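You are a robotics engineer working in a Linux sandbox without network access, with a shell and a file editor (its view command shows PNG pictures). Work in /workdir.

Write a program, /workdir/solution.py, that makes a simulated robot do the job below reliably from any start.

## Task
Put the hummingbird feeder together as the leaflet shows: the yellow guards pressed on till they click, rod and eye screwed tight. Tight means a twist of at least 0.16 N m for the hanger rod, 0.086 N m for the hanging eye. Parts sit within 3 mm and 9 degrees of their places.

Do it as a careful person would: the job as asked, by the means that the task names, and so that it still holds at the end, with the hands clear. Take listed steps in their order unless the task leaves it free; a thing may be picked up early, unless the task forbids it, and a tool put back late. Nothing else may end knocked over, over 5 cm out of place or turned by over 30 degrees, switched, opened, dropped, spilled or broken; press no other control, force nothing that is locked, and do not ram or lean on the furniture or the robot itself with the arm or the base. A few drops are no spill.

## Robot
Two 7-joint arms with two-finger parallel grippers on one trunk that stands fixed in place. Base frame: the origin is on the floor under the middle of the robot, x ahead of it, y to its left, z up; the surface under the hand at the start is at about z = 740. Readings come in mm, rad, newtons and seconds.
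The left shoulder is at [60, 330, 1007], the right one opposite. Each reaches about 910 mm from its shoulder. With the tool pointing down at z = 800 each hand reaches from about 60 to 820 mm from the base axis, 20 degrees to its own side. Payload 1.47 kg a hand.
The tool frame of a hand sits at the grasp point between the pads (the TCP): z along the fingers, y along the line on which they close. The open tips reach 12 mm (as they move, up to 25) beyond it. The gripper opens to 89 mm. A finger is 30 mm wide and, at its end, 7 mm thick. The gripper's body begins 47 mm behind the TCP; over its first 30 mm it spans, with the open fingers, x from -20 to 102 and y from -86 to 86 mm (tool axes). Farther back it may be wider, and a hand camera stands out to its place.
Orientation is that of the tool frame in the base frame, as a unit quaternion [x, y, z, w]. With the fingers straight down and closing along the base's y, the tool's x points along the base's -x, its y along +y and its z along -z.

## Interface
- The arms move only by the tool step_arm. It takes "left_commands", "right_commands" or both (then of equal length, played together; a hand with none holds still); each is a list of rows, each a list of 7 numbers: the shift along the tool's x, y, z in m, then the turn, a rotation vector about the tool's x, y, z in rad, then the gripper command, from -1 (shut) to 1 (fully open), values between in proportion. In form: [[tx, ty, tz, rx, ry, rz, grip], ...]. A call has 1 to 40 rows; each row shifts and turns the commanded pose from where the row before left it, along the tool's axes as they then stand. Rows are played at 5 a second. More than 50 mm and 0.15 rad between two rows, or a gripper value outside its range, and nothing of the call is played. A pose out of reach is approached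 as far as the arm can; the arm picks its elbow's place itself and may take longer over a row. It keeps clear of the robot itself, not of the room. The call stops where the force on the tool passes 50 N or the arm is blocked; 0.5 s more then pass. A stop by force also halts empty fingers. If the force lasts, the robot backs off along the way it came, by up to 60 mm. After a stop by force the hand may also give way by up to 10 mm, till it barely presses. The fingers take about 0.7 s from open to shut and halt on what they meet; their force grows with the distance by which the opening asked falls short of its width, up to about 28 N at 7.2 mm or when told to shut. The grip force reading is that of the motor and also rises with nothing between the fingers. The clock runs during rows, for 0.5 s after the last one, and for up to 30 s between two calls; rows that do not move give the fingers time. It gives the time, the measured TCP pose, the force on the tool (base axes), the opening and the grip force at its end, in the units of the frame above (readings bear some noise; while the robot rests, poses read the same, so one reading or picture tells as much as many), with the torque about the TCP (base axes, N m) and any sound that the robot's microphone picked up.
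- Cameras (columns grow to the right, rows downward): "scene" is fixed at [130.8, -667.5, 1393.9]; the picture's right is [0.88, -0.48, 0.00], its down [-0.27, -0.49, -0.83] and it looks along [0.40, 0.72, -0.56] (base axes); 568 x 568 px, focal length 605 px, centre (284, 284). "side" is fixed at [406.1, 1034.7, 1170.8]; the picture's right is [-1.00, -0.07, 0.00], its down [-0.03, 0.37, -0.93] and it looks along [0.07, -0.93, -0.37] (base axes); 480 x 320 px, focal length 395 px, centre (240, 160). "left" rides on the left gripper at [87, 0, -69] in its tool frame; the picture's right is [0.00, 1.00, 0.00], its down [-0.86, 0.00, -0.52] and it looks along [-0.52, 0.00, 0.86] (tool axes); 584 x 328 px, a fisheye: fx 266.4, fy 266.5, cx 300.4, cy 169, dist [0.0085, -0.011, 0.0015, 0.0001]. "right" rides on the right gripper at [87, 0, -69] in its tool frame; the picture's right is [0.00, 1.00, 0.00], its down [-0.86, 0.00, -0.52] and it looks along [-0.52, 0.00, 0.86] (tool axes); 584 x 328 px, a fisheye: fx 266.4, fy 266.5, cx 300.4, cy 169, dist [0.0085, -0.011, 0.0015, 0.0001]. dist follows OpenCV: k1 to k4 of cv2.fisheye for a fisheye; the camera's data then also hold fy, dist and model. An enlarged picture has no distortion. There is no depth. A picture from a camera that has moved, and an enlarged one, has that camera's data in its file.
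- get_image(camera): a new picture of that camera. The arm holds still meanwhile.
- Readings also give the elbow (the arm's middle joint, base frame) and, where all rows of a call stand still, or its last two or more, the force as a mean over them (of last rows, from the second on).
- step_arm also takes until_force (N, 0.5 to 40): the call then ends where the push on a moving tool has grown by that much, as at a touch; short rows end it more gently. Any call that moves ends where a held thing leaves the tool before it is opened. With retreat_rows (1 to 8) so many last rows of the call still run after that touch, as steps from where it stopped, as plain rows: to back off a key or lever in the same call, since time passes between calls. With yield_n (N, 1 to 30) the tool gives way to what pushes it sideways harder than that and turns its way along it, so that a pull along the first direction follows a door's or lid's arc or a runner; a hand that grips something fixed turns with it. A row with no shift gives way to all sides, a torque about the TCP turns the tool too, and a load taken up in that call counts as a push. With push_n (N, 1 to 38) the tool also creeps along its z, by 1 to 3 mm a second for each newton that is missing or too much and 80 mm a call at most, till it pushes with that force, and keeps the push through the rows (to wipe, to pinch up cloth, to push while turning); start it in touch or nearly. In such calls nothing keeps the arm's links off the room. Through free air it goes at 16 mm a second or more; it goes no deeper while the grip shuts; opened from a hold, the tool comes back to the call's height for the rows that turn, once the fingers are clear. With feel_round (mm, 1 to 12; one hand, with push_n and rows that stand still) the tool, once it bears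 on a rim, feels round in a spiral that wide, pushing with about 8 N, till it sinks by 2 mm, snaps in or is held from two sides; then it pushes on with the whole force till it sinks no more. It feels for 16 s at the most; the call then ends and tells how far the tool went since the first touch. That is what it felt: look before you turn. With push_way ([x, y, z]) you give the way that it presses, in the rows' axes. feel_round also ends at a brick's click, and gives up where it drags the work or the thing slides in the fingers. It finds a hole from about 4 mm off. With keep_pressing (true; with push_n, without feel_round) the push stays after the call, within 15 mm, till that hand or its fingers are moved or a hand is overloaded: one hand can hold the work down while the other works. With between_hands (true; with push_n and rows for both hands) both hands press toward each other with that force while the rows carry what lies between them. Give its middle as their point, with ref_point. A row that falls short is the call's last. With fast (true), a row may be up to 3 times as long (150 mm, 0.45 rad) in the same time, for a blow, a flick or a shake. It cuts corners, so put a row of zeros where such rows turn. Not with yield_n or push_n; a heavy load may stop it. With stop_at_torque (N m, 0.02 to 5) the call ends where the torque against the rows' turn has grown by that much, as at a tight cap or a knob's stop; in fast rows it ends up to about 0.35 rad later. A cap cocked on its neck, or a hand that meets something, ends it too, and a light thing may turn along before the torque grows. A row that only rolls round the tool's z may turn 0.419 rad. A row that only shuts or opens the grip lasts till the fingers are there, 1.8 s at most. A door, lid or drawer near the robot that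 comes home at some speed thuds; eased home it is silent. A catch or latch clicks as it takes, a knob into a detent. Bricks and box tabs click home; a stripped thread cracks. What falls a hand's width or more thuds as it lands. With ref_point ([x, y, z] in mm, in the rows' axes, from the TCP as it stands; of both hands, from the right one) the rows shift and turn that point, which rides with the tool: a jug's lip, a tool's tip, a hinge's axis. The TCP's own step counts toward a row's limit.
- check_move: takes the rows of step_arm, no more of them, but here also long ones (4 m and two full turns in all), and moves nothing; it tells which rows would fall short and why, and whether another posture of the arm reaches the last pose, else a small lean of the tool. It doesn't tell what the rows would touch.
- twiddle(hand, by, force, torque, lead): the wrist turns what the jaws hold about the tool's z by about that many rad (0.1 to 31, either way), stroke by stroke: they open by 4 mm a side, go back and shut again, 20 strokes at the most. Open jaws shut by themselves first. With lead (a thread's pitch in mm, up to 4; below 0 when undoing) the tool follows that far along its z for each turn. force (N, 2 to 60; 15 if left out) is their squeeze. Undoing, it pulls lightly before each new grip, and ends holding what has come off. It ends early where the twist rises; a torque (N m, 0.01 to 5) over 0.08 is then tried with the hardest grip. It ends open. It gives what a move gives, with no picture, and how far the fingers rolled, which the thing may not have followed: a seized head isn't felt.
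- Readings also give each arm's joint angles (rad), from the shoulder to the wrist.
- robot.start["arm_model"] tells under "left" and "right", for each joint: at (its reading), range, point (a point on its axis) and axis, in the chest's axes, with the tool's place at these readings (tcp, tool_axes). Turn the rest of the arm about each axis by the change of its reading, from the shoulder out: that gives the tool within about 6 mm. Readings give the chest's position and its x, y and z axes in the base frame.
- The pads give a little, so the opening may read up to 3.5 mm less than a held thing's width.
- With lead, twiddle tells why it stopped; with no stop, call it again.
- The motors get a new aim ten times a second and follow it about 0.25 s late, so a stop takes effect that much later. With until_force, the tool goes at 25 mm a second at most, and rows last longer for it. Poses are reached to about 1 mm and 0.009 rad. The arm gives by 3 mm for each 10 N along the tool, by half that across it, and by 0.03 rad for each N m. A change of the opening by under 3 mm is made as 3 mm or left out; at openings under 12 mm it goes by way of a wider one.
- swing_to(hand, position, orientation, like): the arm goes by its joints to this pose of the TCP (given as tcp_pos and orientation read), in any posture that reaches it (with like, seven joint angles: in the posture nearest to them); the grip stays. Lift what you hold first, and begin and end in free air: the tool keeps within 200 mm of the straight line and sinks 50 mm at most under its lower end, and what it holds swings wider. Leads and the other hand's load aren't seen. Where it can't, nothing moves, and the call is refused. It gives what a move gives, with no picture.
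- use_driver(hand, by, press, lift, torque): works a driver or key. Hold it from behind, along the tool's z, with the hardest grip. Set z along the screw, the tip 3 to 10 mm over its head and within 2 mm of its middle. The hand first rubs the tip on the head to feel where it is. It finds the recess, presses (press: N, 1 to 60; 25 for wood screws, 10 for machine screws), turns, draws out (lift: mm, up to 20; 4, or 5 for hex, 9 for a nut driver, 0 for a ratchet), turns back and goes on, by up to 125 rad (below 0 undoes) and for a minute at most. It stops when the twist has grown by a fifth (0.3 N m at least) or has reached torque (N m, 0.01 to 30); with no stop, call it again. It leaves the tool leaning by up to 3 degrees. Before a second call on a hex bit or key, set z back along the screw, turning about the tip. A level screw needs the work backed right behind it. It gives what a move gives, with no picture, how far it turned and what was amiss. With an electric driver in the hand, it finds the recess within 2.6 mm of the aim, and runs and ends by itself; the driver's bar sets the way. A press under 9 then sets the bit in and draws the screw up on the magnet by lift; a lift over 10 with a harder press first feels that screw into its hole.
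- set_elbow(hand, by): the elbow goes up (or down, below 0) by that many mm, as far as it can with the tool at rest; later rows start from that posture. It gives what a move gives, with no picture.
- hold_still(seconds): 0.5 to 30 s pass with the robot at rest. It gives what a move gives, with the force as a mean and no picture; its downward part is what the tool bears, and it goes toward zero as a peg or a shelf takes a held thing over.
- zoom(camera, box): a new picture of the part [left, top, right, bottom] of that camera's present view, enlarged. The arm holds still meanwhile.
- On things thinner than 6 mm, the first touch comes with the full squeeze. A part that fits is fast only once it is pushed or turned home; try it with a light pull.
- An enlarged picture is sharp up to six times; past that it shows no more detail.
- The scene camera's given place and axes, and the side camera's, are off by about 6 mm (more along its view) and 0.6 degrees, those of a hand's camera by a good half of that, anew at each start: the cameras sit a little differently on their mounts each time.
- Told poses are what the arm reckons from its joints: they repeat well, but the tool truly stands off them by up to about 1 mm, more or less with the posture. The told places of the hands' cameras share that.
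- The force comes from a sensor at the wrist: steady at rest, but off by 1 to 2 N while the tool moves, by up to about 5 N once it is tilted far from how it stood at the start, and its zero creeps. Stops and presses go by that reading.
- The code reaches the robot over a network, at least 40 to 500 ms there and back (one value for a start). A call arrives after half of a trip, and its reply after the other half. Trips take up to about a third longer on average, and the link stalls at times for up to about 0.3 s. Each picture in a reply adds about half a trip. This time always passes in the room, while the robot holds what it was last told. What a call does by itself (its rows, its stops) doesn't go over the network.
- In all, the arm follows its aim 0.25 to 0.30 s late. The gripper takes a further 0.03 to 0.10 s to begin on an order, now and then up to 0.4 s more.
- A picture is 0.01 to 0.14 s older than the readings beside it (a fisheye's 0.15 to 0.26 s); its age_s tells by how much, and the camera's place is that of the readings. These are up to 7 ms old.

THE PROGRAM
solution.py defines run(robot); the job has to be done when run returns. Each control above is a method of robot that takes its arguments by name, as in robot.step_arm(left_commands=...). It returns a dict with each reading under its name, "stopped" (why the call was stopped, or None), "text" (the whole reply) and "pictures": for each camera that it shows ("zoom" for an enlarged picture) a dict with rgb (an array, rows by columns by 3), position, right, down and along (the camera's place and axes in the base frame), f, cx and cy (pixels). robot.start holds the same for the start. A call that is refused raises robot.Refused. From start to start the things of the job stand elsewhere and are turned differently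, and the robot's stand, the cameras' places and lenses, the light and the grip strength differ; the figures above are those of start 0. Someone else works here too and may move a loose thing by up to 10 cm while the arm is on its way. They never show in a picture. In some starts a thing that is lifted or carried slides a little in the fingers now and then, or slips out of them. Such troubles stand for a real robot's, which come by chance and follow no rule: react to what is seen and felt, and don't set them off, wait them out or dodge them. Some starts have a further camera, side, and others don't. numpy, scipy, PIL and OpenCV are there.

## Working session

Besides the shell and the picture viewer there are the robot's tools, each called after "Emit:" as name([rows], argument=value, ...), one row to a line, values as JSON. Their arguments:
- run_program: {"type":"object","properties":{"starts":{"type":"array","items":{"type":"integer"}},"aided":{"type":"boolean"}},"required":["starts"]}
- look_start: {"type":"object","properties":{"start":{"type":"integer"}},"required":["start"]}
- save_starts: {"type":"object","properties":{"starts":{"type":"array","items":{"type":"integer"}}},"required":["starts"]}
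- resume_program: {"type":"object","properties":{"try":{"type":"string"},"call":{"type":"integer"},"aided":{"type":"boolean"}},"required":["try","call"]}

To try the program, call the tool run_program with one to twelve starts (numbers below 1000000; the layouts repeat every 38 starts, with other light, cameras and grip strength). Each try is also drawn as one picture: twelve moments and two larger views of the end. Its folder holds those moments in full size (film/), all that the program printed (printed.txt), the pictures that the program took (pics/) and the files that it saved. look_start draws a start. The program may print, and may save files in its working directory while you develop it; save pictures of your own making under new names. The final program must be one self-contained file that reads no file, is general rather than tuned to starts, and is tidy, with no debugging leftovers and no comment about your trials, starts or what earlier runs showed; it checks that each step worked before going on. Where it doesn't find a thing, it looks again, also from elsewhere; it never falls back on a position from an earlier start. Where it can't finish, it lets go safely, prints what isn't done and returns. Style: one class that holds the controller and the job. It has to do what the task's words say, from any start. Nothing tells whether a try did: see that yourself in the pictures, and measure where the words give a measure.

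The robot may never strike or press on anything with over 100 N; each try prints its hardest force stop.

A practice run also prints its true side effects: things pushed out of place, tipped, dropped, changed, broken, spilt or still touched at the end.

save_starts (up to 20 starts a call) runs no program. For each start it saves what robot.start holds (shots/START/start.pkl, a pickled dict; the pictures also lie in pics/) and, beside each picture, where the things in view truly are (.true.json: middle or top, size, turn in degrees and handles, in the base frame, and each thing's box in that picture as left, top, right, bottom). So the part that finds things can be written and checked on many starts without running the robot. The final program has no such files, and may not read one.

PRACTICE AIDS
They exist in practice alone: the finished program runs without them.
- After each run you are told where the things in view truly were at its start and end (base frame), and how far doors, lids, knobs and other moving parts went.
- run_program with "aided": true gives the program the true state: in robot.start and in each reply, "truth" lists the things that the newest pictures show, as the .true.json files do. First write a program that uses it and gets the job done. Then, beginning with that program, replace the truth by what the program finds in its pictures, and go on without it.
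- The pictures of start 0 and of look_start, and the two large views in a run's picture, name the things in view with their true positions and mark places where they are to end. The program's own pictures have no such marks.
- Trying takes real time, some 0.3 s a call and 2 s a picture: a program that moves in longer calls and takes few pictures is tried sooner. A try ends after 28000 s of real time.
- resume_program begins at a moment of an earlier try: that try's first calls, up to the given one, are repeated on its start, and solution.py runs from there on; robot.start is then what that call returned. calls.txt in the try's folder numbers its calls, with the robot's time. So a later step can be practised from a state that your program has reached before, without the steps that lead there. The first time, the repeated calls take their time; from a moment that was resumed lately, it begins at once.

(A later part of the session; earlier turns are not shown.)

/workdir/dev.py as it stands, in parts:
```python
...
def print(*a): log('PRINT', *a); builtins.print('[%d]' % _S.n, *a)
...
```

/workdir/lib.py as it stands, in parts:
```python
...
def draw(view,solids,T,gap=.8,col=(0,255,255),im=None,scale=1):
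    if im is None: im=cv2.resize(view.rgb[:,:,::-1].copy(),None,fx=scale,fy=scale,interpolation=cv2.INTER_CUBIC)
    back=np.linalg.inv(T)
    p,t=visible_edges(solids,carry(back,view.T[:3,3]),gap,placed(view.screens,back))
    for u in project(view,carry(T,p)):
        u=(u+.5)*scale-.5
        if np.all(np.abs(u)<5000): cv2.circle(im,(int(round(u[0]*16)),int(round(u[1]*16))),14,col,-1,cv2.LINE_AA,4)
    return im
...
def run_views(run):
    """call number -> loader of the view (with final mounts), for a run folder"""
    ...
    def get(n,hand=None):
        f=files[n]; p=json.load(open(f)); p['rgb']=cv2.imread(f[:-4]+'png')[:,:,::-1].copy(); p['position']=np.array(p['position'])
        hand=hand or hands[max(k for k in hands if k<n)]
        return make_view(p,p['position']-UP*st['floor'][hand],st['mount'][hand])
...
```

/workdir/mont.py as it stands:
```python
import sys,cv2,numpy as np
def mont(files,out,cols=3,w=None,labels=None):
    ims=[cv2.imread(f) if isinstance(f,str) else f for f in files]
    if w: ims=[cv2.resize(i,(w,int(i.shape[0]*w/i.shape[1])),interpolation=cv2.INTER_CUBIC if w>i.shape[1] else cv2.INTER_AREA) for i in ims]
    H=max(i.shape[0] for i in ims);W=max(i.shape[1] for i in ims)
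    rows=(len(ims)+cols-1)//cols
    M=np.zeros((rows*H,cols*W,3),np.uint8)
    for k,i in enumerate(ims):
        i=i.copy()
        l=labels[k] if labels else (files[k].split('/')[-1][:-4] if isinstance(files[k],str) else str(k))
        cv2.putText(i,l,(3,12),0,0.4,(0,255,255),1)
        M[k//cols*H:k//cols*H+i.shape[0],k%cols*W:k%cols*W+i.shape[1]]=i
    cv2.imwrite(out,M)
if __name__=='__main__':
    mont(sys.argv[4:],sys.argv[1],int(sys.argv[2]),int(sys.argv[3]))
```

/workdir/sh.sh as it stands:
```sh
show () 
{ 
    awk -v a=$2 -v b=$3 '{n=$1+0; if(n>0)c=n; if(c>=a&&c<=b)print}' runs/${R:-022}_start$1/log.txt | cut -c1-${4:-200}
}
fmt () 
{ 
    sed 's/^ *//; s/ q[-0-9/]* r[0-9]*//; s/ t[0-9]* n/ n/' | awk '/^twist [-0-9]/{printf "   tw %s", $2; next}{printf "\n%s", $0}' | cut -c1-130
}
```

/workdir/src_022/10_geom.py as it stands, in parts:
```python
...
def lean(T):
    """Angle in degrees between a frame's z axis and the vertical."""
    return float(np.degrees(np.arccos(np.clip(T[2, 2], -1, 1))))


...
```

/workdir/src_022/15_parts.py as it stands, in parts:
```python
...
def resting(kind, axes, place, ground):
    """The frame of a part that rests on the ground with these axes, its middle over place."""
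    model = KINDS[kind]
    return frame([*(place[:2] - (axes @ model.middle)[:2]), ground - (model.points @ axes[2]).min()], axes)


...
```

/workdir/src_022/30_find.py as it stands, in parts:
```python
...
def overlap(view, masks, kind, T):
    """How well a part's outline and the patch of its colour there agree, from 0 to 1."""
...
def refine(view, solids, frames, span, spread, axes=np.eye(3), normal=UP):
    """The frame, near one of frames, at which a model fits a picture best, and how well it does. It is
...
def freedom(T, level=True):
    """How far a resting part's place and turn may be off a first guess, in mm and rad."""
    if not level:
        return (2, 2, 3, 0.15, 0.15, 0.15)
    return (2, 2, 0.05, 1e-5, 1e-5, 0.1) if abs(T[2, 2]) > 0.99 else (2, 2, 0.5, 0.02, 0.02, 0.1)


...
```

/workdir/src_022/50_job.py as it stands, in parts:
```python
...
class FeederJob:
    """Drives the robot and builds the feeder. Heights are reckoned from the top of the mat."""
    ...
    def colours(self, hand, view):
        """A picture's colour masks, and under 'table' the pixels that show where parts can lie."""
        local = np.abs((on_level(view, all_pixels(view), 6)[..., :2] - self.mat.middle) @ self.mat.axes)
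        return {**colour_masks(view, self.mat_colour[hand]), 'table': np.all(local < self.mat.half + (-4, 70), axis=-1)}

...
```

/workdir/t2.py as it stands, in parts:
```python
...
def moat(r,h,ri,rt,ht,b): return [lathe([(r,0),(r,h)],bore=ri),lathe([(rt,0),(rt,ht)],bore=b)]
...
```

```bash
cd /workdir && . ./sh.sh; show 0 130 143 200 | fmt; echo; echo ---- 26; show 26 672 690 220 | fmt; echo; show 26 755 790 330 | fmt | cut -c1-200
```

```text
130 L n1  [481.3 238.2 126.3] e [ 0.7 -0.2  0.1] y-12 F [-0.5  0.6  0.3] Mz 0.04 w 20.0 
131 L n9  [616.   75.6 135. ] e [ 0.6 -1.   0.1] y-31 F [ 0.4 -0.   0.6] Mz 0.0 w 20.0 
> scan left
133 identify ['guard'] True -> guard [494.24  16.63   0.11] yaw -0 lean 0 q 0.79 guard [493.0, 17.0] y-48.0 t0 z[ 0. 14.]
134 fit basin [615.28  76.21   0.02] d [-0.14 -0.4   0.  ] yaw -1.1 (-0.0) lean 0.0 share 0.75 basin [615.0, 76.0] y96.0 t0 z[ 0. 
135 L n4  [616.   75.6  99.2] e [ 0.7 -0.6  0. ] y-31 F [0.  0.1 0.5] Mz 0.0 w 20.0 
136 L n7 {'until_force': 5.0} [615.9  76.3  63.8] e [ 0.6  0.1 -1.1] y-31 F [-0.1  0.   0.7] Mz 0.01 w 20.0 
137 L n1  [615.5  75.2  64.6] e [ 0.2 -1.  -0.3] y-31 F [-0.7 -0.   1.1] Mz 0.01 w 8.1 
138 L n3  [615.5  75.4  84.4] e [ 0.2 -0.8 -0.5] y-31 F [-0.2  0.  -0.9] Mz 0.0 w 8.1 
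> set_down plan(left basin cost 2.1 yaw -31 pitch -0 h0 -> [553.   2.  65.] yaw -34 pitch 0)
139 L n8  [552.9   1.6  79.1] e [ 0.3 -0.8 -0.8] y-34 F [-0.3  0.1 -0.8] Mz -0.01 w 8.1 
140 L n7 {'until_force': 4.0} [553.2   2.5  70.7] e [ 0.6  0.1 17.8] y-34 F [0.3 0.1 1.4] Mz -0.01 w 8.1 stopped in row 5 (left ha
141 L n1  [553.3   2.5  70.7] e [0.7 0.1 0. ] y-34 F [0.  0.3 0.8] Mz 0.0 w 20.0 
142 L n11  [552.7   1.3 261.8] e [ 0.1 -1.1  0.3] y-34 F [-0.   0.2  0.7] Mz 0.01 w 20.0 
143 identify ['basin'] True -> basin [548.62   7.84  -0.  ] yaw 0 lean 0 q 0.19 basin [552.0, 5.0] y95.0 t7 z[-6. 85.]
PRINT Setback: the basin is not where it was set down.
> recover
> let_go

---- 26

672 R n3  [ 788.3 -312.3   98.5] e [1.3 0.8 0.3] y150 F [-0.5 -0.1 -0.1] Mz 0.03 w 61.6 
673 R n4  [ 787.6 -312.8   98.7] e [0.6 0.3 0.5] y150 F [-0.6  0.  -0.2] Mz 0.03 w 61.6 
> scan right
675 fit moat [ 795.27 -318.04   24.  ] d [ 0.12 -0.3  -0.  ] yaw 8.5 (+8.5) lean 180.0 share 0.97 moat [795.0, -315.0] y-100.0 t0 
676 R n6  [ 787.1 -314.4   55.1] e [ 0.5  0.2 -0.2] y159 F [-0.3  0.4 -0.2] Mz -0.02 w 61.6 
677 R n6 {'until_force': 5.0} [ 787.2 -314.    28.4] e [0.6 0.6 0.2] y159 F [-0.6 -0.2  0.1] Mz 0.02 w 61.6 
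678 R n1  [ 787.1 -314.2   28.3] e [0.5 0.4 0.1] y159 F [-0.5  0.1  0.1] Mz 0.01 w 48.7 
679 R n3  [ 787.4 -314.5   48. ] e [ 0.8  0.1 -0.2] y159 F [-0.5  0.1 -0.5] Mz 0.0 w 48.7 
> set_down plan(right moat cost 12.5 yaw 159 pitch -30 h0 -> [ 471. -261.   34.] yaw 9 pitch 60)
680 R n30  [ 472.  -261.    48.6] e [ 0.5  0.2 -0.8] y9 F [-1.2 -0.5 -0.7] Mz 0.03 w 48.7 
681 R n7 {'until_force': 4.0} [ 472.3 -260.9   33.4] e [ 0.8  0.3 11. ] y9 F [-1.4 -0.3  0.3] Mz 0.01 w 48.7 stopped in row 6 (rig
682 R n1  [ 472.2 -260.9   33.3] e [ 0.7  0.3 -0.1] y9 F [-1.2 -0.4 -0.2] Mz 0.03 w 61.9 
683 R n8  [ 471.5 -261.3  140.5] e [ 0.  -0.1 -0.2] y9 F [-1.3 -0.4 -0.5] Mz 0.01 w 61.9 
684 identify ['moat'] True -> moat [ 498.99 -255.34   25.  ] yaw -75 lean 90 q 0.26 moat [487.0, -256.0] y100.0 t90 z[-5. 55.]
PRINT Setback: the moat is not where it was set down.
> recover
> let_go
685 R n1  [ 471.5 -261.3  140.4] e [ 0.  -0.1 -0.3] y9 F [-1.2 -0.4 -0.4] Mz 0.03 w 73.9 
686 R n4  [ 471.4 -260.6  180.2] e [-0.1  0.6 -0.5] y9 F [-1.2 -0.5 -0.6] Mz 0.04 w 73.9 
> look_at_feeder right 110
687 R n8  [421.3 -76.9 231.7] e [ 0.3 -0.1  0.4] y0 F [-0.8  0.3 -0. ] Mz 0.01 w 73.9 
688 fit feeder [532.01 -16.41  -0.  ] d [ 1.57 -0.66 -0.  ] yaw 43.9 (-1.4) lean 0.0 share 0.66 basin [532.0, -16.0] y-88.0 t0 z[ 
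> survey
689 R n1  [421.4 -77.  231.6] e [ 0.4 -0.2  0.3] y0 F [-0.6  0.   0.1] Mz -0.02 w 88.8 
690 R n8  [ 521.3 -231.6  231.4] e [ 0.7 -0.6  0.1] y0 F [-0.3 -0.3  0. ] Mz -0.01 w 88.8 
> scan right


755 R n7  [ 588.2 -205.   126.7] e [-0.6 -0.7  0.2] y13 F [-0.8 -0.4 -0.2] Mz 0.0 w 33.6 
756 identify ['eye'] True -> eye [ 600.8  -202.53    0.11] yaw 76 lean 0 q 0.75 
> pick plan(right eye cost 2.5 yaw 76 pitch 0 h0 -> [533. -17. 222.] yaw 134 pitch 0)
757 R n1  [ 588.1 -205.   126.6] e [-0.7 -0.7  0.1] y13 F [-0.7 -0.4 -0.2] Mz 0.01 w 19.6 
758 R n16  [ 600.  -203.6  116.7] e [-0.8 -1.1 -0.1] y76 F [0.2 0.4 0.8] Mz -0.01 w 19.6 
> scan right
760 fit eye [ 599.9  -201.41    0.11] d [-0.9   1.11  0.  ] yaw 76.4 (+0.4) lean 0.0 share 0.90 
761 R n5  [ 599.6 -201.7   72.7] e [-0.3 -0.3 -0.5] y76 F [0.2 0.3 0.7] Mz 0.0 w 19.6 
762 R n6 {'until_force': 5.0} [ 599.4 -202.4   46.9] e [-0.5 -1.   0.1] y76 F [0.2 0.3 0.7] Mz -0.01 w 19.6 
763 R n1  [ 599.5 -202.4   46.9] e [-0.4 -1.   0.1] y76 F [0.2 0.2 0.6] Mz -0.01 w 3.9 
764 fit load [ 599.84 -200.78   31.61] d [0.09 0.6  0.  ] yaw 76.4 (-0.0) lean 0.0 share 0.97 
765 R n3  [ 599.8 -202.3   66.9] e [-0.1 -0.9  0.1] y76 F [0.1 0.4 0.4] Mz 0.0 w 3.9 
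> put_on right .
766 R n15  [ 599.  -203.1  180.8] e [  54.1 -174.5  -64.7] y134 F [0.4 0.2 0.4] Mz -0.01 w 3.9 right hand out of reach, approached
767 R n3  [ 599.  -203.   180.9] e [  54.1 -174.4  -64.6] y134 F [0.4 0.3 0.4] Mz 0.0 w 3.9 
768 R n10  [ 586.2 -162.6  197.8] e [  41.3 -134.   -47.7] y134 F [0.  0.2 0.3] Mz 0.0 w 3.9 right hand out of reach, approached a
769 R n3  [ 586.1 -162.9  198.3] e [  41.2 -134.3  -47.2] y134 F [0.1 0.3 0.2] Mz -0.01 w 3.9 
PRINT Setback: the right hand fell short of its goal.
> recover
> let_go
770 R n4  [ 584.4 -163.4  207.1] e [ -1.7  -0.5 -31.2] y90 F [0.2 0.4 0.4] Mz 0.0 w 3.9 right hand out of reach, approached as far
> set_down plan(right eye cost 4.0 yaw 90 pitch 1 h-1 -> [ 606. -230.   47.] yaw 10 pitch 0)
771 R n11  [ 604.9 -225.5   46.3] e [ -1.2   4.6 -15.6] y10 F [-7.2  6.2 26.3] Mz -0.05 w 3.9 
772 R n3  [ 605.2 -225.6   46.3] e [ -0.9   4.5 -15.6] y10 F [-6.9  6.2 26.2] Mz -0.07 w 3.9 
773 R n4  [ 606.  -234.7   47.3] e [ -0.1  -4.6 -14.6] y10 F [0.1 0.4 0.9] Mz 0.0 w 3.9 
774 R n3  [ 606.  -234.9   47.1] e [ -0.1  -4.8 -14.8] y10 F [0.1 0.2 0.6] Mz 0.0 w 3.9 
PRINT Setback: the right hand fell short of its goal.
> recover
> let_go
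775 R n4  [ 606.2 -235.5   87. ] e [ 0.2 -0.6 -0.1] y11 F [0.2 0.4 0.2] Mz -0.01 w 3.9 
> set_down plan(right eye cost 5.5 yaw 11 pitch -0 h-1 -> [ 516. -229.   47.] yaw 12 pitch 0)
776 R n4  [ 515.9 -229.4   61.3] e [-0.2 -0.2 -0.6] y12 F [0.  0.3 0.5] Mz 0.0 w 3.9 
777 R n7 {'until_force': 4.0} [ 516.  -228.6   46.6] e [-0.1  0.6 11.7] y12 F [0.2 0.5 1.3] Mz 0.0 w 3.9 stopped in row 6 (right h
778 R n1  [ 516.6 -229.7   46.4] e [ 0.5 -0.5 -0.2] y12 F [0.2 0.4 0.7] Mz 0.0 w 19.9 
779 R n7  [ 516.1 -229.2  143.6] e [0.  0.  0.2] y12 F [-0.2  0.2  0.7] Mz -0.01 w 19.9 
780 identify ['eye'] True -> eye [ 517.9  -228.58    0.11] yaw 13 lean 0 q 0.50 
> look_at_feeder right 110
781 R n9  [424.  -77.1 231.3] e [ 0.1  0.6 -0. ] y0 F [-0.9  0.2  0.2] Mz 0.0 w 19.9 
782 fit feeder [533.52 -16.4   -0.  ] d [ 0.19  0.26 -0.  ] yaw 43.9 (-0.0) lean 0.0 share 0.69 basin [532.0, -16.0] y-88.0 t0 z[ 
> survey
783 R n1  [424.1 -77.2 231.3] e [ 0.2  0.5 -0. ] y0 F [-0.6 -0.1  0. ] Mz 0.0 w 88.8 
784 R n10  [ 379.9 -440.7  250. ] e [-0.1 -0.7 -0. ] y0 F [0.3 0.5 0.3] Mz 0.0 w 88.8 
785 swing right [0.415, -0.592, -0.616, 2.389, -0.344, 1.271, -0.01] None
786 R n9  [ 521.5 -231.4  231. ] e [ 0.9 -0.4 -0.3] y0 F [-0.4  0.4  0.2] Mz -0.01 w 88.8 
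> scan right
788 R n7  [ 380.6 -439.8  249.5] e [ 0.6  0.2 -0.5] y0 F [0.2 0.6 0.5] Mz 0.0 w 88.8 
789 L n9  [522.1 229.3 232.2] e [ 0.6 -0.   0.4] y0 F [-0.2  0.8  0.2] Mz -0.08 w 88.8 
> scan left
> pick plan(right eye cost 3.1 yaw 13 pitch 0 h0 -> [534. -16. 222.] yaw 134 pitch -0)
```

```bash
cd /workdir && . ./sh.sh; show 7 655 690 400 | sed 's/^ *//; s/ F \[.*\] Mz [-0-9.]*//' | cut -c1-260; echo; show 26 765 775 420 | sed 's/^ *//; s/ F \[.*\] Mz [-0-9.]*//' | cut -c1-330
```

```text
655 L t1030 n13  [473.8 152.1 116.5] e [ 0.7 -0.1 -0.3] y-48 q66/-72/114 r3495 w 20.3 
> scan left
657 fit eye [473.23 152.67   0.11] d [0.1  0.44 0.  ] yaw 132.0 (-0.2) lean 0.0 share 0.95 
658 L t1032 n5  [472.8 152.6  73. ] e [-0.4 -0.1 -0.2] y-48 q65/-68/112 r3500 w 20.3 
659 L t1034 n6 {'until_force': 5.0} [473.2 153.3  46.4] e [-0.   0.6 -0.4] y-48 q64/-66/110 r3502 w 20.3 
660 L t1035 n1  [472.9 152.2  46.3] e [-0.3 -0.5 -0.5] y-48 q64/-66/111 r3504 w 3.9 
661 fit load [472.84 152.26  31.86] d [ 0.02 -0.04 -0.  ] yaw 132.0 (+0.0) lean 0.0 share 0.97 
662 L t1037 n3  [473.3 152.3  66.6] e [ 0.1 -0.4 -0.2] y-48 q64/-68/111 r3507 w 3.9 
> put_on left .
663 L t1040 n23  [450.2  67.7 243.1] e [ 32.8 120.2  -1.8] y68 q73/-87/175 r3514 w 3.9 left hand out of reach, approached as far as the arm can: row 12 (row 12: joint 6, 7 at its end (1 is at the shoulder); short by 11.0 mm and 0.105 rad)
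664 L t1041 n3  [450.1  67.8 242.9] e [ 32.7 120.3  -2. ] y68 q73/-87/175 r3516 w 3.9 
665 L t1042 n12  [450.1  67.8 242.9] e [ 32.7 120.3  -2. ] y68 q73/-87/175 r3518 w 3.9 left hand out of reach, approached as far as the arm can: row 1 (row 1: joint 6, 7 at its end (1 is at the shoulder); short by 14.0 mm and 0.122 rad)
666 L t1044 n3  [450.1  67.8 242.9] e [ 32.7 120.3  -2. ] y68 q73/-87/175 r3520 w 3.9 
PRINT Setback: the left hand fell short of its goal.
> recover
> let_go
667 L t1045 n4  [448.9  68.2 246.9] e [ -1.2   0.4 -36. ] y0 q73/-88/175 r3522 w 3.9 left hand out of reach, approached as far as the arm can: row 1 (row 1: joint 6, 7 at its end (1 is at the shoulder); short by 6.0 mm and 0.0 rad)
668 R t1046 n1  [ 380.  -439.7  248.4] e [ 0.   0.3 -1.6] y0 q-8/-9/-15 r3524 w 74.1 
> set_down plan(left eye cost 4.6 yaw 0 pitch 0 h-1 -> [450. 180.  46.] yaw -21 pitch 0)
669 L t1048 n7  [451.4 171.   43.8] e [  1.4  -8.5 -17.5] y-21 q68/-71/127 r3528 w 3.9 
670 L t1049 n3  [451.7 171.5  43.8] e [  1.7  -8.  -17.5] y-21 q68/-71/127 r3530 w 3.9 
671 L t1051 n4  [448.9 186.5  43.7] e [ -1.1   7.  -17.6] y-21 q68/-72/129 r3534 w 3.9 
672 L t1052 n3  [448.9 186.5  43.7] e [ -1.1   7.  -17.6] y-21 q68/-72/129 r3536 w 3.9 
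PRINT Setback: the left hand fell short of its goal.
> recover
> let_go
673 L t1054 n4  [448.9 186.5  82.7] e [ 0.  0. -1.] y-21 q70/-76/132 r3540 w 3.9 
674 R t1055 n1  [ 380.  -439.6  248.5] e [ 0.   0.4 -1.5] y0 q-8/-9/-15 r3542 w 86.2 
> set_down plan(left eye cost 4.3 yaw -20 pitch -1 h-1 -> [450. 150.  46.] yaw -25 pitch 0)
675 L t1056 n2  [450.5 149.4  59.5] e [ 0.2 -0.1 -1.8] y-25 q70/-72/132 r3545 w 3.9 
676 L t1058 n7 {'until_force': 4.0} [450.  150.2  43.8] e [-0.3  0.7  9.5] y-25 q70/-70/131 r3550 w 3.9 stopped in row 6 (left hand): the force on the tool changed by as much as was asked
677 L t1059 n1  [450.1 150.2  43.7] e [-0.2  0.7 -0.1] y-25 q70/-70/131 r3552 w 19.9 
678 L t1061 n7  [450.5 149.7 140.7] e [0.2 0.2 0.1] y-25 q73/-79/136 r3554 w 19.9 
679 identify ['eye'] True -> eye [449.65 150.29   0.11] yaw 155 lean 0 q 0.54 
> look_at_feeder right 110
680 L t1064 n9  [380.5 439.3 252.3] e [ 0.5 -0.7  2.3] y0 q53/-100/122 r3559 w 19.9 
681 swing left [0.4, -0.583, -0.602, 2.391, -0.339, 1.265, -0.014] None
682 R t1072 n11  [313.1 -97.3 230.8] e [-0.2  0.7 -0.6] y0 q11/42/37 r3566 w 86.2 
683 fit feeder [422.81 -39.69  -0.  ] d [-0.12 -1.01 -0.  ] yaw 35.3 (-2.9) lean 0.0 share 0.57 basin [423.0, -39.0] y175.0 t0 z[ 0. 68.] | moat [423.0, -39.0] y-173.0 t0 z[151. 175.] | rod [423.0, -39.0] y126.0 t0 z[ 56. 185.]
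> survey
684 L t1084 n1  [380.2 440.  250. ] e [ 0.   0.1 -0.1] y0 q23/-35/-1 r3585 w 88.9 
685 R t1087 n9  [ 379.9 -440.4  248.1] e [-0.1 -0.4 -1.9] y0 q-8/-10/-15 r3587 w 86.2 
686 L t1089 n9  [520.  229.6 231.3] e [-0.6 -0.3  0.4] y0 q26/-12/34 r3589 w 88.9 
> scan left
688 R t1091 n1  [ 379.6 -439.9  248.1] e [-0.4  0.1 -1.9] y0 q-8/-10/-15 r3592 w 88.9 
689 L t1093 n7  [379.4 440.  249.8] e [-0.6  0.  -0.2] y0 q23/-35/-2 r3595 w 88.9 
690 R t1096 n9  [ 519.9 -228.8  230.4] e [-0.5  0.5 -1. ] y0 q-3/17/19 r3597 w 88.9 
> scan right
> pick plan(left eye cost 3.7 yaw -25 pitch 0 h0 -> [424. -38. 222.] yaw 65 pitch -0)

765 R t1127 n3  [ 599.8 -202.3   66.9] e [-0.1 -0.9  0.1] y76 q31/-52/95 r3566 w 3.9 
> put_on right .
766 R t1128 n15  [ 599.  -203.1  180.8] e [  54.1 -174.5  -64.7] y134 q21/-54/105 r3568 w 3.9 right hand out of reach, approached as far as the arm can: row 3 (row 3: joint 6 at its end (1 is at the shoulder); short by 18.0 mm and 0.017 rad)
767 R t1130 n3  [ 599.  -203.   180.9] e [  54.1 -174.4  -64.6] y134 q21/-54/105 r3571 w 3.9 
768 R t1131 n10  [ 586.2 -162.6  197.8] e [  41.3 -134.   -47.7] y134 q24/-47/98 r3572 w 3.9 right hand out of reach, approached as far as the arm can: row 2 (row 2: joint 6 at its end (1 is at the shoulder); short by 10.0 mm and 0.052 rad)
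769 R t1132 n3  [ 586.1 -162.9  198.3] e [  41.2 -134.3  -47.2] y134 q25/-47/97 r3575 w 3.9 
PRINT Setback: the right hand fell short of its goal.
> recover
> let_go
770 R t1133 n4  [ 584.4 -163.4  207.1] e [ -1.7  -0.5 -31.2] y90 q25/-48/97 r3578 w 3.9 right hand out of reach, approached as far as the arm can: row 2 (row 2: joint 6 at its end (1 is at the shoulder); short by 11.0 mm and 0.0 rad)
> set_down plan(right eye cost 4.0 yaw 90 pitch 1 h-1 -> [ 606. -230.   47.] yaw 10 pitch 0)
771 R t1136 n11  [ 604.9 -225.5   46.3] e [ -1.2   4.6 -15.6] y10 q29/-52/157 r3585 w 3.9 
772 R t1137 n3  [ 605.2 -225.6   46.3] e [ -0.9   4.5 -15.6] y10 q29/-52/157 r3599 w 3.9 
773 R t1138 n4  [ 606.  -234.7   47.3] e [ -0.1  -4.6 -14.6] y10 q28/-52/157 r3606 w 3.9 
774 R t1139 n3  [ 606.  -234.9   47.1] e [ -0.1  -4.8 -14.8] y10 q28/-52/157 r3608 w 3.9 
PRINT Setback: the right hand fell short of its goal.
> recover
> let_go
775 R t1141 n4  [ 606.2 -235.5   87. ] e [ 0.2 -0.6 -0.1] y11 q28/-54/158 r3611 w 3.9 
> set_down plan(right eye cost 5.5 yaw 11 pitch -0 h-1 -> [ 516. -229.   47.] yaw 12 pitch 0)
```

```bash
cd /workdir && for s in 26 28 29 37 20 34 2 3 4 7; do echo "== $s"; awk '/> tighten_|> twist_tight/{printf "\n%s %s: ", $2,$3} /^ *twist /{printf "%s ", $2}' runs/022_start$s/log.txt | grep twist_tight | cut -c1-260; done
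```

```text
== 26
twist_tight right: 0.286 0.246 0.264 0.268 0.316 0.290 0.298 0.317 0.002 0.000 -0.010 0.000 0.000 0.000 -0.010 -0.000 
twist_tight right: 0.121 0.101 0.121 0.110 0.140 0.120 0.140 0.160 0.171 0.190 0.190 0.000 
== 28
twist_tight right: 0.237 0.267 0.279 0.229 0.282 0.312 0.284 0.282 0.269 0.299 0.311 0.003 -0.020 -0.020 -0.020 -0.020 -0.010 -0.010 -0.010 
twist_tight right: 0.070 0.070 0.100 0.109 0.109 0.118 0.138 0.179 0.160 0.160 0.170 0.180 0.180 0.180 0.169 0.170 0.199 0.199 -0.011 
== 29
twist_tight left: 0.316 0.243 0.248 0.273 0.275 0.260 0.266 0.290 0.286 0.298 0.323 0.003 0.011 0.010 0.010 0.010 0.000 0.010 0.010 
twist_tight right: 0.120 0.101 0.141 0.121 0.140 0.221 0.011 
== 37
twist_tight right: 0.214 0.249 0.275 0.283 0.273 0.154 0.263 0.243 0.226 0.210 0.134 0.121 0.118 0.059 0.071 -0.039 0.000 0.000 0.010 0.000 -0.000 0.000 -0.000 
twist_tight right: 0.099 0.099 0.109 0.179 0.129 0.129 0.139 0.179 0.140 0.169 0.169 0.159 0.179 0.210 0.179 0.169 0.229 -0.000 
== 20
twist_tight left: 0.037 0.172 0.197 0.313 0.323 0.021 0.000 0.000 -0.010 -0.000 0.000 -0.001 -0.000 
twist_tight right: 0.069 0.109 0.109 0.129 0.159 0.139 0.139 0.149 0.149 0.149 0.148 0.159 0.169 0.169 0.169 0.169 0.179 0.219 -0.009 
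== 34
twist_tight right: 0.067 0.128 0.117 0.203 0.243 0.308 0.290 0.271 0.297 0.299 0.015 -0.010 0.000 0.000 0.000 0.010 0.000 0.001 
twist_tight left: 0.112 0.102 0.132 0.132 0.142 0.142 0.132 0.152 0.192 0.172 0.162 0.161 0.192 0.172 0.171 0.171 0.181 0.201 0.191 -0.000 
== 2
twist_tight right: 0.208 0.186 0.190 0.252 0.270 0.277 0.258 0.285 0.317 0.284 0.298 0.263 0.318 0.324 0.009 -0.010 0.000 -0.000 -0.010 -0.010 -0.010 -0.010 
twist_tight right: 0.108 0.109 0.129 0.149 0.169 0.169 0.159 0.139 0.148 0.159 0.188 0.148 0.168 0.159 0.188 0.197 0.177 0.197 0.177 0.198 0.207 0.011 
== 3
twist_tight left: 0.152 0.132 0.173 0.168 0.188 0.215 0.242 0.264 0.272 0.295 0.308 -0.006 -0.000 -0.010 0.000 -0.010 0.000 0.000 0.010 
twist_tight right: 0.090 0.100 0.120 0.140 0.150 0.160 0.170 0.170 0.160 0.180 0.171 0.180 0.200 0.200 -0.010 
== 4
twist_tight right: 0.109 0.166 0.123 0.164 0.179 0.209 0.237 0.274 0.300 0.288 0.278 0.320 0.266 0.305 0.279 0.305 0.223 0.257 0.004 0.010 0.020 0.010 0.020 0.010 0.010 0.010 
twist_tight right: 0.080 0.110 0.150 0.120 0.140 0.159 0.169 0.139 0.170 0.189 0.179 0.190 0.159 0.210 0.200 -0.000 
== 7
twist_tight right: 0.188 0.207 0.241 0.271 0.293 0.279 0.275 0.328 0.274 0.303 0.357 -0.008 0.020 0.010 -0.000 0.010 0.009 0.010 0.010 
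twist_tight left: 0.110 0.141 0.150 0.139 0.159 0.159 0.149 0.148 0.159 0.158 0.169 0.171 0.209 0.219 -0.000 
```

```bash
cd /workdir && grep -n "moat" runs/022_start26/log.txt | grep -v "fit feeder\|fit rod" | cut -c1-210 | head -40; echo; grep -c "out of reach" runs/02[02]_start*/log.txt | grep -v ":0"; echo; grep -h -o "heard[^;]*" runs/022_start*/log.txt | cut -c1-40 | sort | uniq -c
```

```text
11:   11 identify ['moat', 'rod'] True -> moat [ 794.16 -317.92   -0.  ] yaw -0 lean 0 q 0.97 moat [795.0, -315.0] y-100.0 t0 z[ 0. 24.]
12:   12 identify ['moat', 'rod'] True -> moat [643.15 177.73  25.  ] yaw 74 lean 91 q 0.03 
13:   13 identify ['moat', 'rod'] True -> rod [ 524.05 -352.19    0.  ] yaw 0 lean 0 q 0.61 rod [524.0, -349.0] y-1.0 t0 z[  0. 129.]
89:   76 identify ['moat', 'rod'] True -> moat [ 795.15 -317.73   24.  ] yaw 0 lean 180 q 0.70 moat [795.0, -315.0] y-100.0 t0 z[ 0. 24.]
90:   77 identify ['moat', 'rod'] True -> moat [642.45 176.65  25.03] yaw 74 lean 91 q 0.04 
91:   78 identify ['moat', 'rod'] True -> rod [ 523.92 -351.84   -0.  ] yaw -0 lean 0 q 0.74 rod [524.0, -349.0] y-1.0 t0 z[  0. 129.]
784: ==== step 22 add ('moat', 1) call 669 cpu 74 real 3281
785: > shift moat@[ 795. -318.   24.]
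786:  > pick plan(right moat cost 12.5 yaw 150 pitch -30 h0 -> [ 471. -261.   34.] yaw 9 pitch 60)
792:   675 fit moat [ 795.27 -318.04   24.  ] d [ 0.12 -0.3  -0.  ] yaw 8.5 (+8.5) lean 180.0 share 0.97 moat [795.0, -315.0] y-100.0 t0 z[ 0. 24.]
797:  > set_down plan(right moat cost 12.5 yaw 159 pitch -30 h0 -> [ 471. -261.   34.] yaw 9 pitch 60)
802:   684 identify ['moat'] True -> moat [ 498.99 -255.34   25.  ] yaw -75 lean 90 q 0.26 moat [487.0, -256.0] y100.0 t90 z[-5. 55.]
803: PRINT Setback: the moat is not where it was set down.
815:    692 identify ['moat'] True -> moat [ 500.03 -255.35   24.92] yaw -80 lean 90 q 0.74 moat [487.0, -256.0] y100.0 t90 z[-5. 55.]
821: > shift moat@[ 500. -255.   25.]
822:  > pick plan(right moat cost 13.7 yaw 10 pitch 54 h0 -> [ 502. -287.   33.] yaw 6 pitch -30)
829:   704 fit moat [ 500.01 -255.78   24.87] d [-0.02 -0.42 -0.05] yaw -80.3 (-0.1) lean 90.3 share 0.86 moat [487.0, -256.0] y100.0 t90 z[-5. 55.]
834:  > set_down plan(right moat cost 13.7 yaw 10 pitch 54 h0 -> [ 502. -287.   33.] yaw 6 pitch -30)
839:   713 identify ['moat'] True -> moat [ 486.83 -288.51   -0.  ] yaw -1 lean 0 q 0.89 moat [487.0, -288.0] y110.0 t0 z[ 0. 24.]
840: > pick plan(right moat cost 2.2 yaw -76 pitch 0 h0 -> [532. -16. 180.] yaw 29 pitch -0)
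843:  716 fit moat [ 487.15 -288.66   -0.01] d [ 0.32 -0.15 -0.  ] yaw -0.4 (+0.2) lean 0.0 share 0.97 moat [487.0, -288.0] y110.0 t0 z[ 0. 24.]
847:  720 fit load [ 486.49 -289.81   15.24] d [ 0.52 -0.84 -0.  ] yaw -0.4 (-0.0) lean 0.0 share 0.69 moat [486.0, -288.0] y110.0 t0 z[ 0. 24.]
851:  723 fit load [510.51 -28.98 214.34] d [ 0.16 -0.04 -0.  ] yaw 103.8 (-0.0) lean 0.1 share 0.82 moat [509.0, -28.0] y-146.0 t0 z[199. 223.] | flower [498.0, -48.0] y-46.0 t0 z[40. 50.] | guard [497.0, -49.
861:  733 fit load [511.67 -29.59 213.64] d [-0.01 -0.01 -0.  ] yaw 103.8 (-0.0) lean 0.2 share 0.81 moat [510.0, -29.0] y-146.0 t0 z[198. 223.] | flower [498.0, -48.0] y-46.0 t0 z[40. 50.] | guard [498.0, -48.
870: > check_seat right moat@[533. -17. 152.]
872:  743 fit moat [533.3  -16.65 151.7 ] d [-0.03  0.01 -0.  ] yaw 103.8 (-0.1) lean 0.0 share 0.66 basin [532.0, -16.0] y-88.0 t0 z[ 0. 68.] | moat [532.0, -16.0] y-146.0 t0 z[151. 175.] | rod [532.0, -16.0] 
949:  802 fit load [543.88 -26.75 230.66] d [ 0.05 -0.03  0.  ] yaw 133.8 (-0.0) lean 0.2 share 1.00 basin [532.0, -16.0] y-88.0 t0 z[ 0. 68.] | moat [532.0, -16.0] y-146.0 t0 z[151. 175.] | rod [532.0, -16.0] 

runs/020_start23/log.txt:4
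runs/022_start26/log.txt:3
runs/022_start35/log.txt:24
runs/022_start7/log.txt:3

     40 heard: snap
```

```bash
cd /workdir && . ./sh.sh; for s in 37 26; do n=$(grep -A1 "> twist_tight" runs/022_start$s/log.txt | sed -n 2p | awk '{print $1}'); echo "== $s $n"; show $s $((n-4)) $((n+20)) 200 | fmt; done
```

```text
== 37 683

679 L n4  [544.9  51.7  68.4] e [ 5.2 -2.6 14.5] y86 F [-3.5  1.9 22.9] Mz 0.0 w 0.0 
680 L n4  [544.9  51.8  68.4] e [ 5.7 -2.7 15.5] y86 F [-2.7  0.9 23.7] Mz 0.01 w 0.0 
681 R n3  [549.8  -7.   85.9] e [ 0.1  0.  -0. ] y-35 F [0.5 0.  0.9] Mz 0.04 w 35.6    tw 0.018
682 R n1  [550.   -6.6  86.2] e [0.3 0.4 0.3] y-35 F [1.8 1.2 0.8] Mz 0.04 w 23.5 
> twist_tight right rod@[540.   0.  56.]
683 R n3  [548.6  -7.3  86.1] e [-0.5  0.6  0.2] y-40 F [1.1 2.4 0.8] Mz 0.23 w 23.5    tw 0.214
684 R n3  [548.1  -7.4  86.1] e [-0.6  0.9  0.2] y-43 F [-0.   3.   0.8] Mz 0.27 w 23.5    tw 0.249
685 R n3  [547.8  -7.5  86.1] e [-0.8  1.   0.2] y-44 F [0.2 3.7 0.6] Mz 0.29 w 23.5    tw 0.275
686 R n3  [547.7  -7.8  86.2] e [-0.7  0.8  0.3] y-45 F [-0.   3.9  0.5] Mz 0.3 w 23.5    tw 0.283
687 R n3  [547.6  -8.   86.2] e [-0.6  0.8  0.3] y-46 F [-0.   4.   0.4] Mz 0.29 w 23.5    tw 0.273
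688 R n3  [547.2  -8.2  86.2] e [-0.9  0.7  0.3] y-47 F [0.4 3.9 0.6] Mz 0.17 w 24.1    tw 0.154
689 R n3  [546.3  -8.4  85.9] e [-1.1  1.1 -0. ] y-51 F [-0.2  3.7  0.6] Mz 0.29 w 24.1    tw 0.263
690 R n3  [546.2  -8.6  85.9] e [-1.   1.1 -0. ] y-52 F [0.2 3.3 0.5] Mz 0.27 w 24.1    tw 0.243
691 R n3  [546.6  -9.2  85.9] e [-0.4  0.6 -0. ] y-53 F [0.3 3.5 0.5] Mz 0.25 w 24.1    tw 0.226
692 R n3  [546.4  -9.7  86. ] e [-0.3  0.4  0.1] y-55 F [-0.1  3.4  0.5] Mz 0.24 w 24.1    tw 0.210
693 R n3  [545.8 -10.2  86.1] e [-0.4  0.2  0.2] y-58 F [-0.   2.7  0.3] Mz 0.17 w 24.1    tw 0.134
694 R n3  [545.6 -11.5  85.9] e [ 0.3 -0.6 -0. ] y-62 F [0.3 2.1 0.5] Mz 0.16 w 23.5    tw 0.121
695 R n3  [544.7 -12.4  86.4] e [ 0.4 -1.1  0.5] y-67 F [ 1.3 -0.5  0.3] Mz 0.16 w 23.5    tw 0.118
696 R n3  [543.7 -12.8  86.7] e [ 0.4 -1.1  0.8] y-72 F [ 0.8 -1.   0.2] Mz 0.11 w 23.5    tw 0.059
697 R n3  [541.9 -12.7  86.6] e [-0.4 -0.7  0.7] y-77 F [-0.  -0.5  0.2] Mz 0.13 w 23.5    tw 0.071
698 R n1  [541.9 -12.7  86.6] e [-0.4 -0.7  0. ] y-77 F [-0.4 -0.1  0. ] Mz 0.11 w 23.5 
699 R n1  [542.4 -12.2  86.8] e [ 0.1 -0.2  0.2] y-77 F [-0.2  0.2 -0.1] Mz 0.01 w 38.4 
700 R n2  [542.4 -12.2  86.8] e [ 0.1 -0.2  0.2] y-77 F [-0.2  0.2 -0.1] Mz 0.02 w 38.4    tw -0.039
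701 L n9  [543.5  52.2 140.4] e [ 0.1 -0.3  0.1] y86 F [-0.6  0.4  0.2] Mz 0.06 w 0.0 
702 L n16  [379.5 439.1 249.6] e [-0.5 -0.9 -0.4] y0 F [-0.1  0.  -0.1] Mz 0.03 w 0.0 
703 R n6  [542.7 -12.5 197. ] e [ 0.4 -0.5  0.4] y-77 F [ 0.   0.4 -0.1] Mz 0.02 w 38.4 
==== step 22 add ('moat', 1) call 703 cpu 85 real 3795
> pick plan(right moat cost 2.3 yaw -15 pitch -0 h0 -> [540.   0. 180.] yaw 26 pitch -0)
== 26 656

652 L n4  [530.9  35.6  68.1] e [ 2.5 -2.5 13.1] y90 F [-5.2  2.7 22.5] Mz -0.01 w 0.0 
653 L n4  [531.   35.7  68.1] e [ 3.6 -2.8 14.1] y90 F [-3.6  1.9 22.9] Mz -0.02 w 0.0 
654 R n3  [541.7 -21.   85.9] e [ 0.   0.2 -0. ] y-26 F [0.9 0.4 0.8] Mz 0.06 w 35.6    tw 0.004
655 R n1  [541.6 -20.6  86.2] e [-0.1  0.6  0.3] y-26 F [1.6 0.9 0.8] Mz 0.06 w 23.5 
> twist_tight right rod@[530. -16.  56.]
656 R n3  [540.9 -21.3  86.1] e [-0.3  0.9  0.2] y-31 F [0.4 2.5 0.8] Mz 0.33 w 23.5    tw 0.286
657 R n3  [540.7 -21.6  86.1] e [-0.4  0.8  0.2] y-32 F [0.8 3.4 0.8] Mz 0.28 w 23.5    tw 0.246
658 R n3  [540.5 -21.7  86.1] e [-0.4  0.9  0.2] y-33 F [-0.9  2.4  1.1] Mz 0.32 w 23.5    tw 0.264
659 R n3  [540.  -22.1  86.1] e [-0.8  0.7  0.2] y-34 F [0.4 3.3 0.8] Mz 0.31 w 23.5    tw 0.268
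660 R n3  [539.8 -22.1  86.1] e [-0.8  0.9  0.2] y-35 F [-1.5  2.3  0.9] Mz 0.38 w 23.5    tw 0.316
661 R n3  [539.6 -22.1  86.1] e [-0.9  1.1  0.2] y-36 F [-1.   3.6  0.9] Mz 0.34 w 23.5    tw 0.290
662 R n3  [539.6 -22.4  86.1] e [-0.8  0.9  0.2] y-37 F [-1.7  2.9  1.4] Mz 0.36 w 23.5    tw 0.298
663 R n3  [539.9 -22.5  86.1] e [-0.4  1.   0.2] y-38 F [-2.2  2.2  2.7] Mz 0.39 w 23.5    tw 0.317
664 R n1  [539.8 -22.5  86.2] e [-0.5  1.   0.1] y-38 F [-1.5  1.9  1.4] Mz 0.37 w 23.5 
665 R n1  [540.7 -23.4  86.3] e [0.4 0.1 0.2] y-38 F [0.3 0.8 0.9] Mz 0.07 w 37.5 
666 R n2  [540.7 -23.3  86.3] e [0.4 0.2 0.2] y-38 F [1.  0.4 0.7] Mz 0.07 w 37.5    tw 0.002
667 L n9  [530.2  36.  140. ] e [-0.9 -0.5 -0.3] y90 F [-0.6  0.9  0.4] Mz 0.03 w 0.0 
668 L n16  [379.  439.9 250. ] e [-1.  -0.1 -0. ] y0 F [-0.1  0.5 -0.1] Mz 0.0 w 0.0 
669 R n6  [540.9 -23.9 196.3] e [ 0.6 -0.4  0.2] y-38 F [0.8 0.4 0.7] Mz 0.07 w 37.5 
==== step 22 add ('moat', 1) call 669 cpu 74 real 3281
> shift moat@[ 795. -318.   24.]
> pick plan(right moat cost 12.5 yaw 150 pitch -30 h0 -> [ 471. -261.   34.] yaw 9 pitch 60)
670 R n1  [540.8 -23.8 196. ] e [ 0.5 -0.3 -0.1] y-38 F [0.9 0.4 0.6] Mz 0.07 w 61.6 
671 R n35  [ 788.4 -312.4   98.5] e [1.4 0.7 0.3] y150 F [-0.1 -0.1 -0.1] Mz 0.02 w 61.6 
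672 R n3  [ 788.3 -312.3   98.5] e [1.3 0.8 0.3] y150 F [-0.5 -0.1 -0.1] Mz 0.03 w 61.6 
673 R n4  [ 787.6 -312.8   98.7] e [0.6 0.3 0.5] y150 F [-0.6  0.  -0.2] Mz 0.03 w 61.6 
> scan right
675 fit moat [ 795.27 -318.04   24.  ] d [ 0.12 -0.3  -0.  ] yaw 8.5 (+8.5) lean 180.0 share 0.97 moat [795.0, -315.0] y-100.0 t0 
676 R n6  [ 787.1 -314.4   55.1] e [ 0.5  0.2 -0.2] y159 F [-0.3  0.4 -0.2] Mz -0.02 w 61.6 
```

```bash
cd /workdir && cat > /tmp/a1.py <<'E'
from lib import *
np.set_printoptions(precision=2,suppress=True,linewidth=200)
run='022_start26'; get=run_views(run); st=pickle.load(open(f'runs/{run}/state07.pkl','rb'))[1]
j=FeederJob.__new__(FeederJob); vars(j).update(st)
ims=[]
for n,place in ((11,[795,-317,12]),(76,[795,-317,12]),(675,[795,-317,12])):
    v=get(n,'right'); v.rough=n<20; masks=j.colours('right',v); model=KINDS['moat']
    for att in (UPRIGHT,UPSET):
        T=resting('moat',att,np.array(place,float),0)
        T,share=refine(v,model.solids,[T],25,freedom(T,True))
        print(n,T[:3,3],lean(T),'share %.2f overlap %.2f'%(share,overlap(v,masks,'moat',T)))
        f=f'/tmp/m{n}_{int(lean(T))}.png'; cv2.imwrite(f,draw(v,model.solids,T,1.5)); ims.append(f)
import subprocess; subprocess.run(['python3','mont.py','v/moat.png','2','500']+ims)
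E
PYTHONPATH=$PYTHONPATH:/workdir python3 /tmp/a1.py; grep -n "fit rod\|mount" runs/022_start26/log.txt | cut -c1-250
```

```text
11 [ 794.11 -319.28    0.  ] 0.0 share 0.99 overlap 0.98
11 [ 793.92 -319.25   24.  ] 180.0 share 0.97 overlap 0.98
76 [ 793.75 -319.83   -0.  ] 0.0 share 0.88 overlap 0.98
76 [ 793.87 -319.88   24.  ] 180.0 share 0.79 overlap 0.98
675 [ 795.53 -318.06   -0.  ] 8.537736462515939e-07 share 0.98 overlap 0.98
675 [ 795.73 -318.12   24.  ] 180.0 share 0.87 overlap 0.98
42:    mount [] {'left': np.float64(745.9413601349978), 'right': 746.0}
56:    mount [(array([ 1.1 , -1.8 ,  1.53]), array([ 0.13, -0.33, -0.27]))] {'left': np.float64(745.9413601349978), 'right': 746.0}
65:    mount [(array([ 1.1 , -1.8 ,  1.53]), array([ 0.13, -0.33, -0.27]))] {'left': np.float64(745.9413601349978), 'right': np.float64(745.8413601349979)}
79:    mount [(array([ 1.1 , -1.8 ,  1.53]), array([ 0.13, -0.33, -0.27])), (array([-1.69,  0.51, -0.46]), array([ 0.16,  0.11, -0.01]))] {'left': np.float64(745.9413601349978), 'right': np.float64(745.8413601349979)}
609:  518 fit rod [ 523.17 -350.87   -0.  ] d [-0.75  0.97  0.  ] yaw -0.0 (-0.0) lean 0.0 share 0.74 rod [524.0, -349.0] y-1.0 t0 z[  0. 129.]
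732:  631 R t909 n22 {'stop_at_torque': 0.06} [532.1 -15.7 166.3] e [1.1 0.2 4.3] y-91 q28/7/-14 r2723 F [-0.3  0.2  1.4] Mz -0.04 w 17.6 stopped in row 11 (right hand): the torque grew by the amount asked
734:  633 R t911 n5 {'stop_at_torque': 0.06} [532.2 -15.9 166.2] e [ 0.1 -0.2  3.5] y30 q28/7/-13 r2740 F [0.1 0.  0.7] Mz -0.05 w 17.6 stopped in row 2 (right hand): the torque grew by the amount asked
1047:  892 R t1319 n15 {'stop_at_torque': 0.06} [533.9 -15.5 226.8] e [ 0.8 -0.2  4.9] y-91 q64/-37/72 r4551 F [0.  1.5 0.9] Mz -0.01 w 3.9 stopped in row 13 (right hand): the torque grew by the amount asked
1049:  894 R t1321 n5 {'stop_at_torque': 0.06} [534.5 -15.7 226.4] e [ 0.6 -0.2  3.2] y-67 q63/-37/72 r4579 F [-0.9 -0.8  1.7] Mz -0.02 w 3.9 stopped in row 2 (right hand): the torque grew by the amount asked
1120:    mount [(array([ 1.1 , -1.8 ,  1.53]), array([ 0.13, -0.33, -0.27])), (array([-1.69,  0.51, -0.46]), array([ 0.16,  0.11, -0.01]))] {'left': np.float64(745.9413601349978), 'right': np.float64(745.8413601349979)}
```

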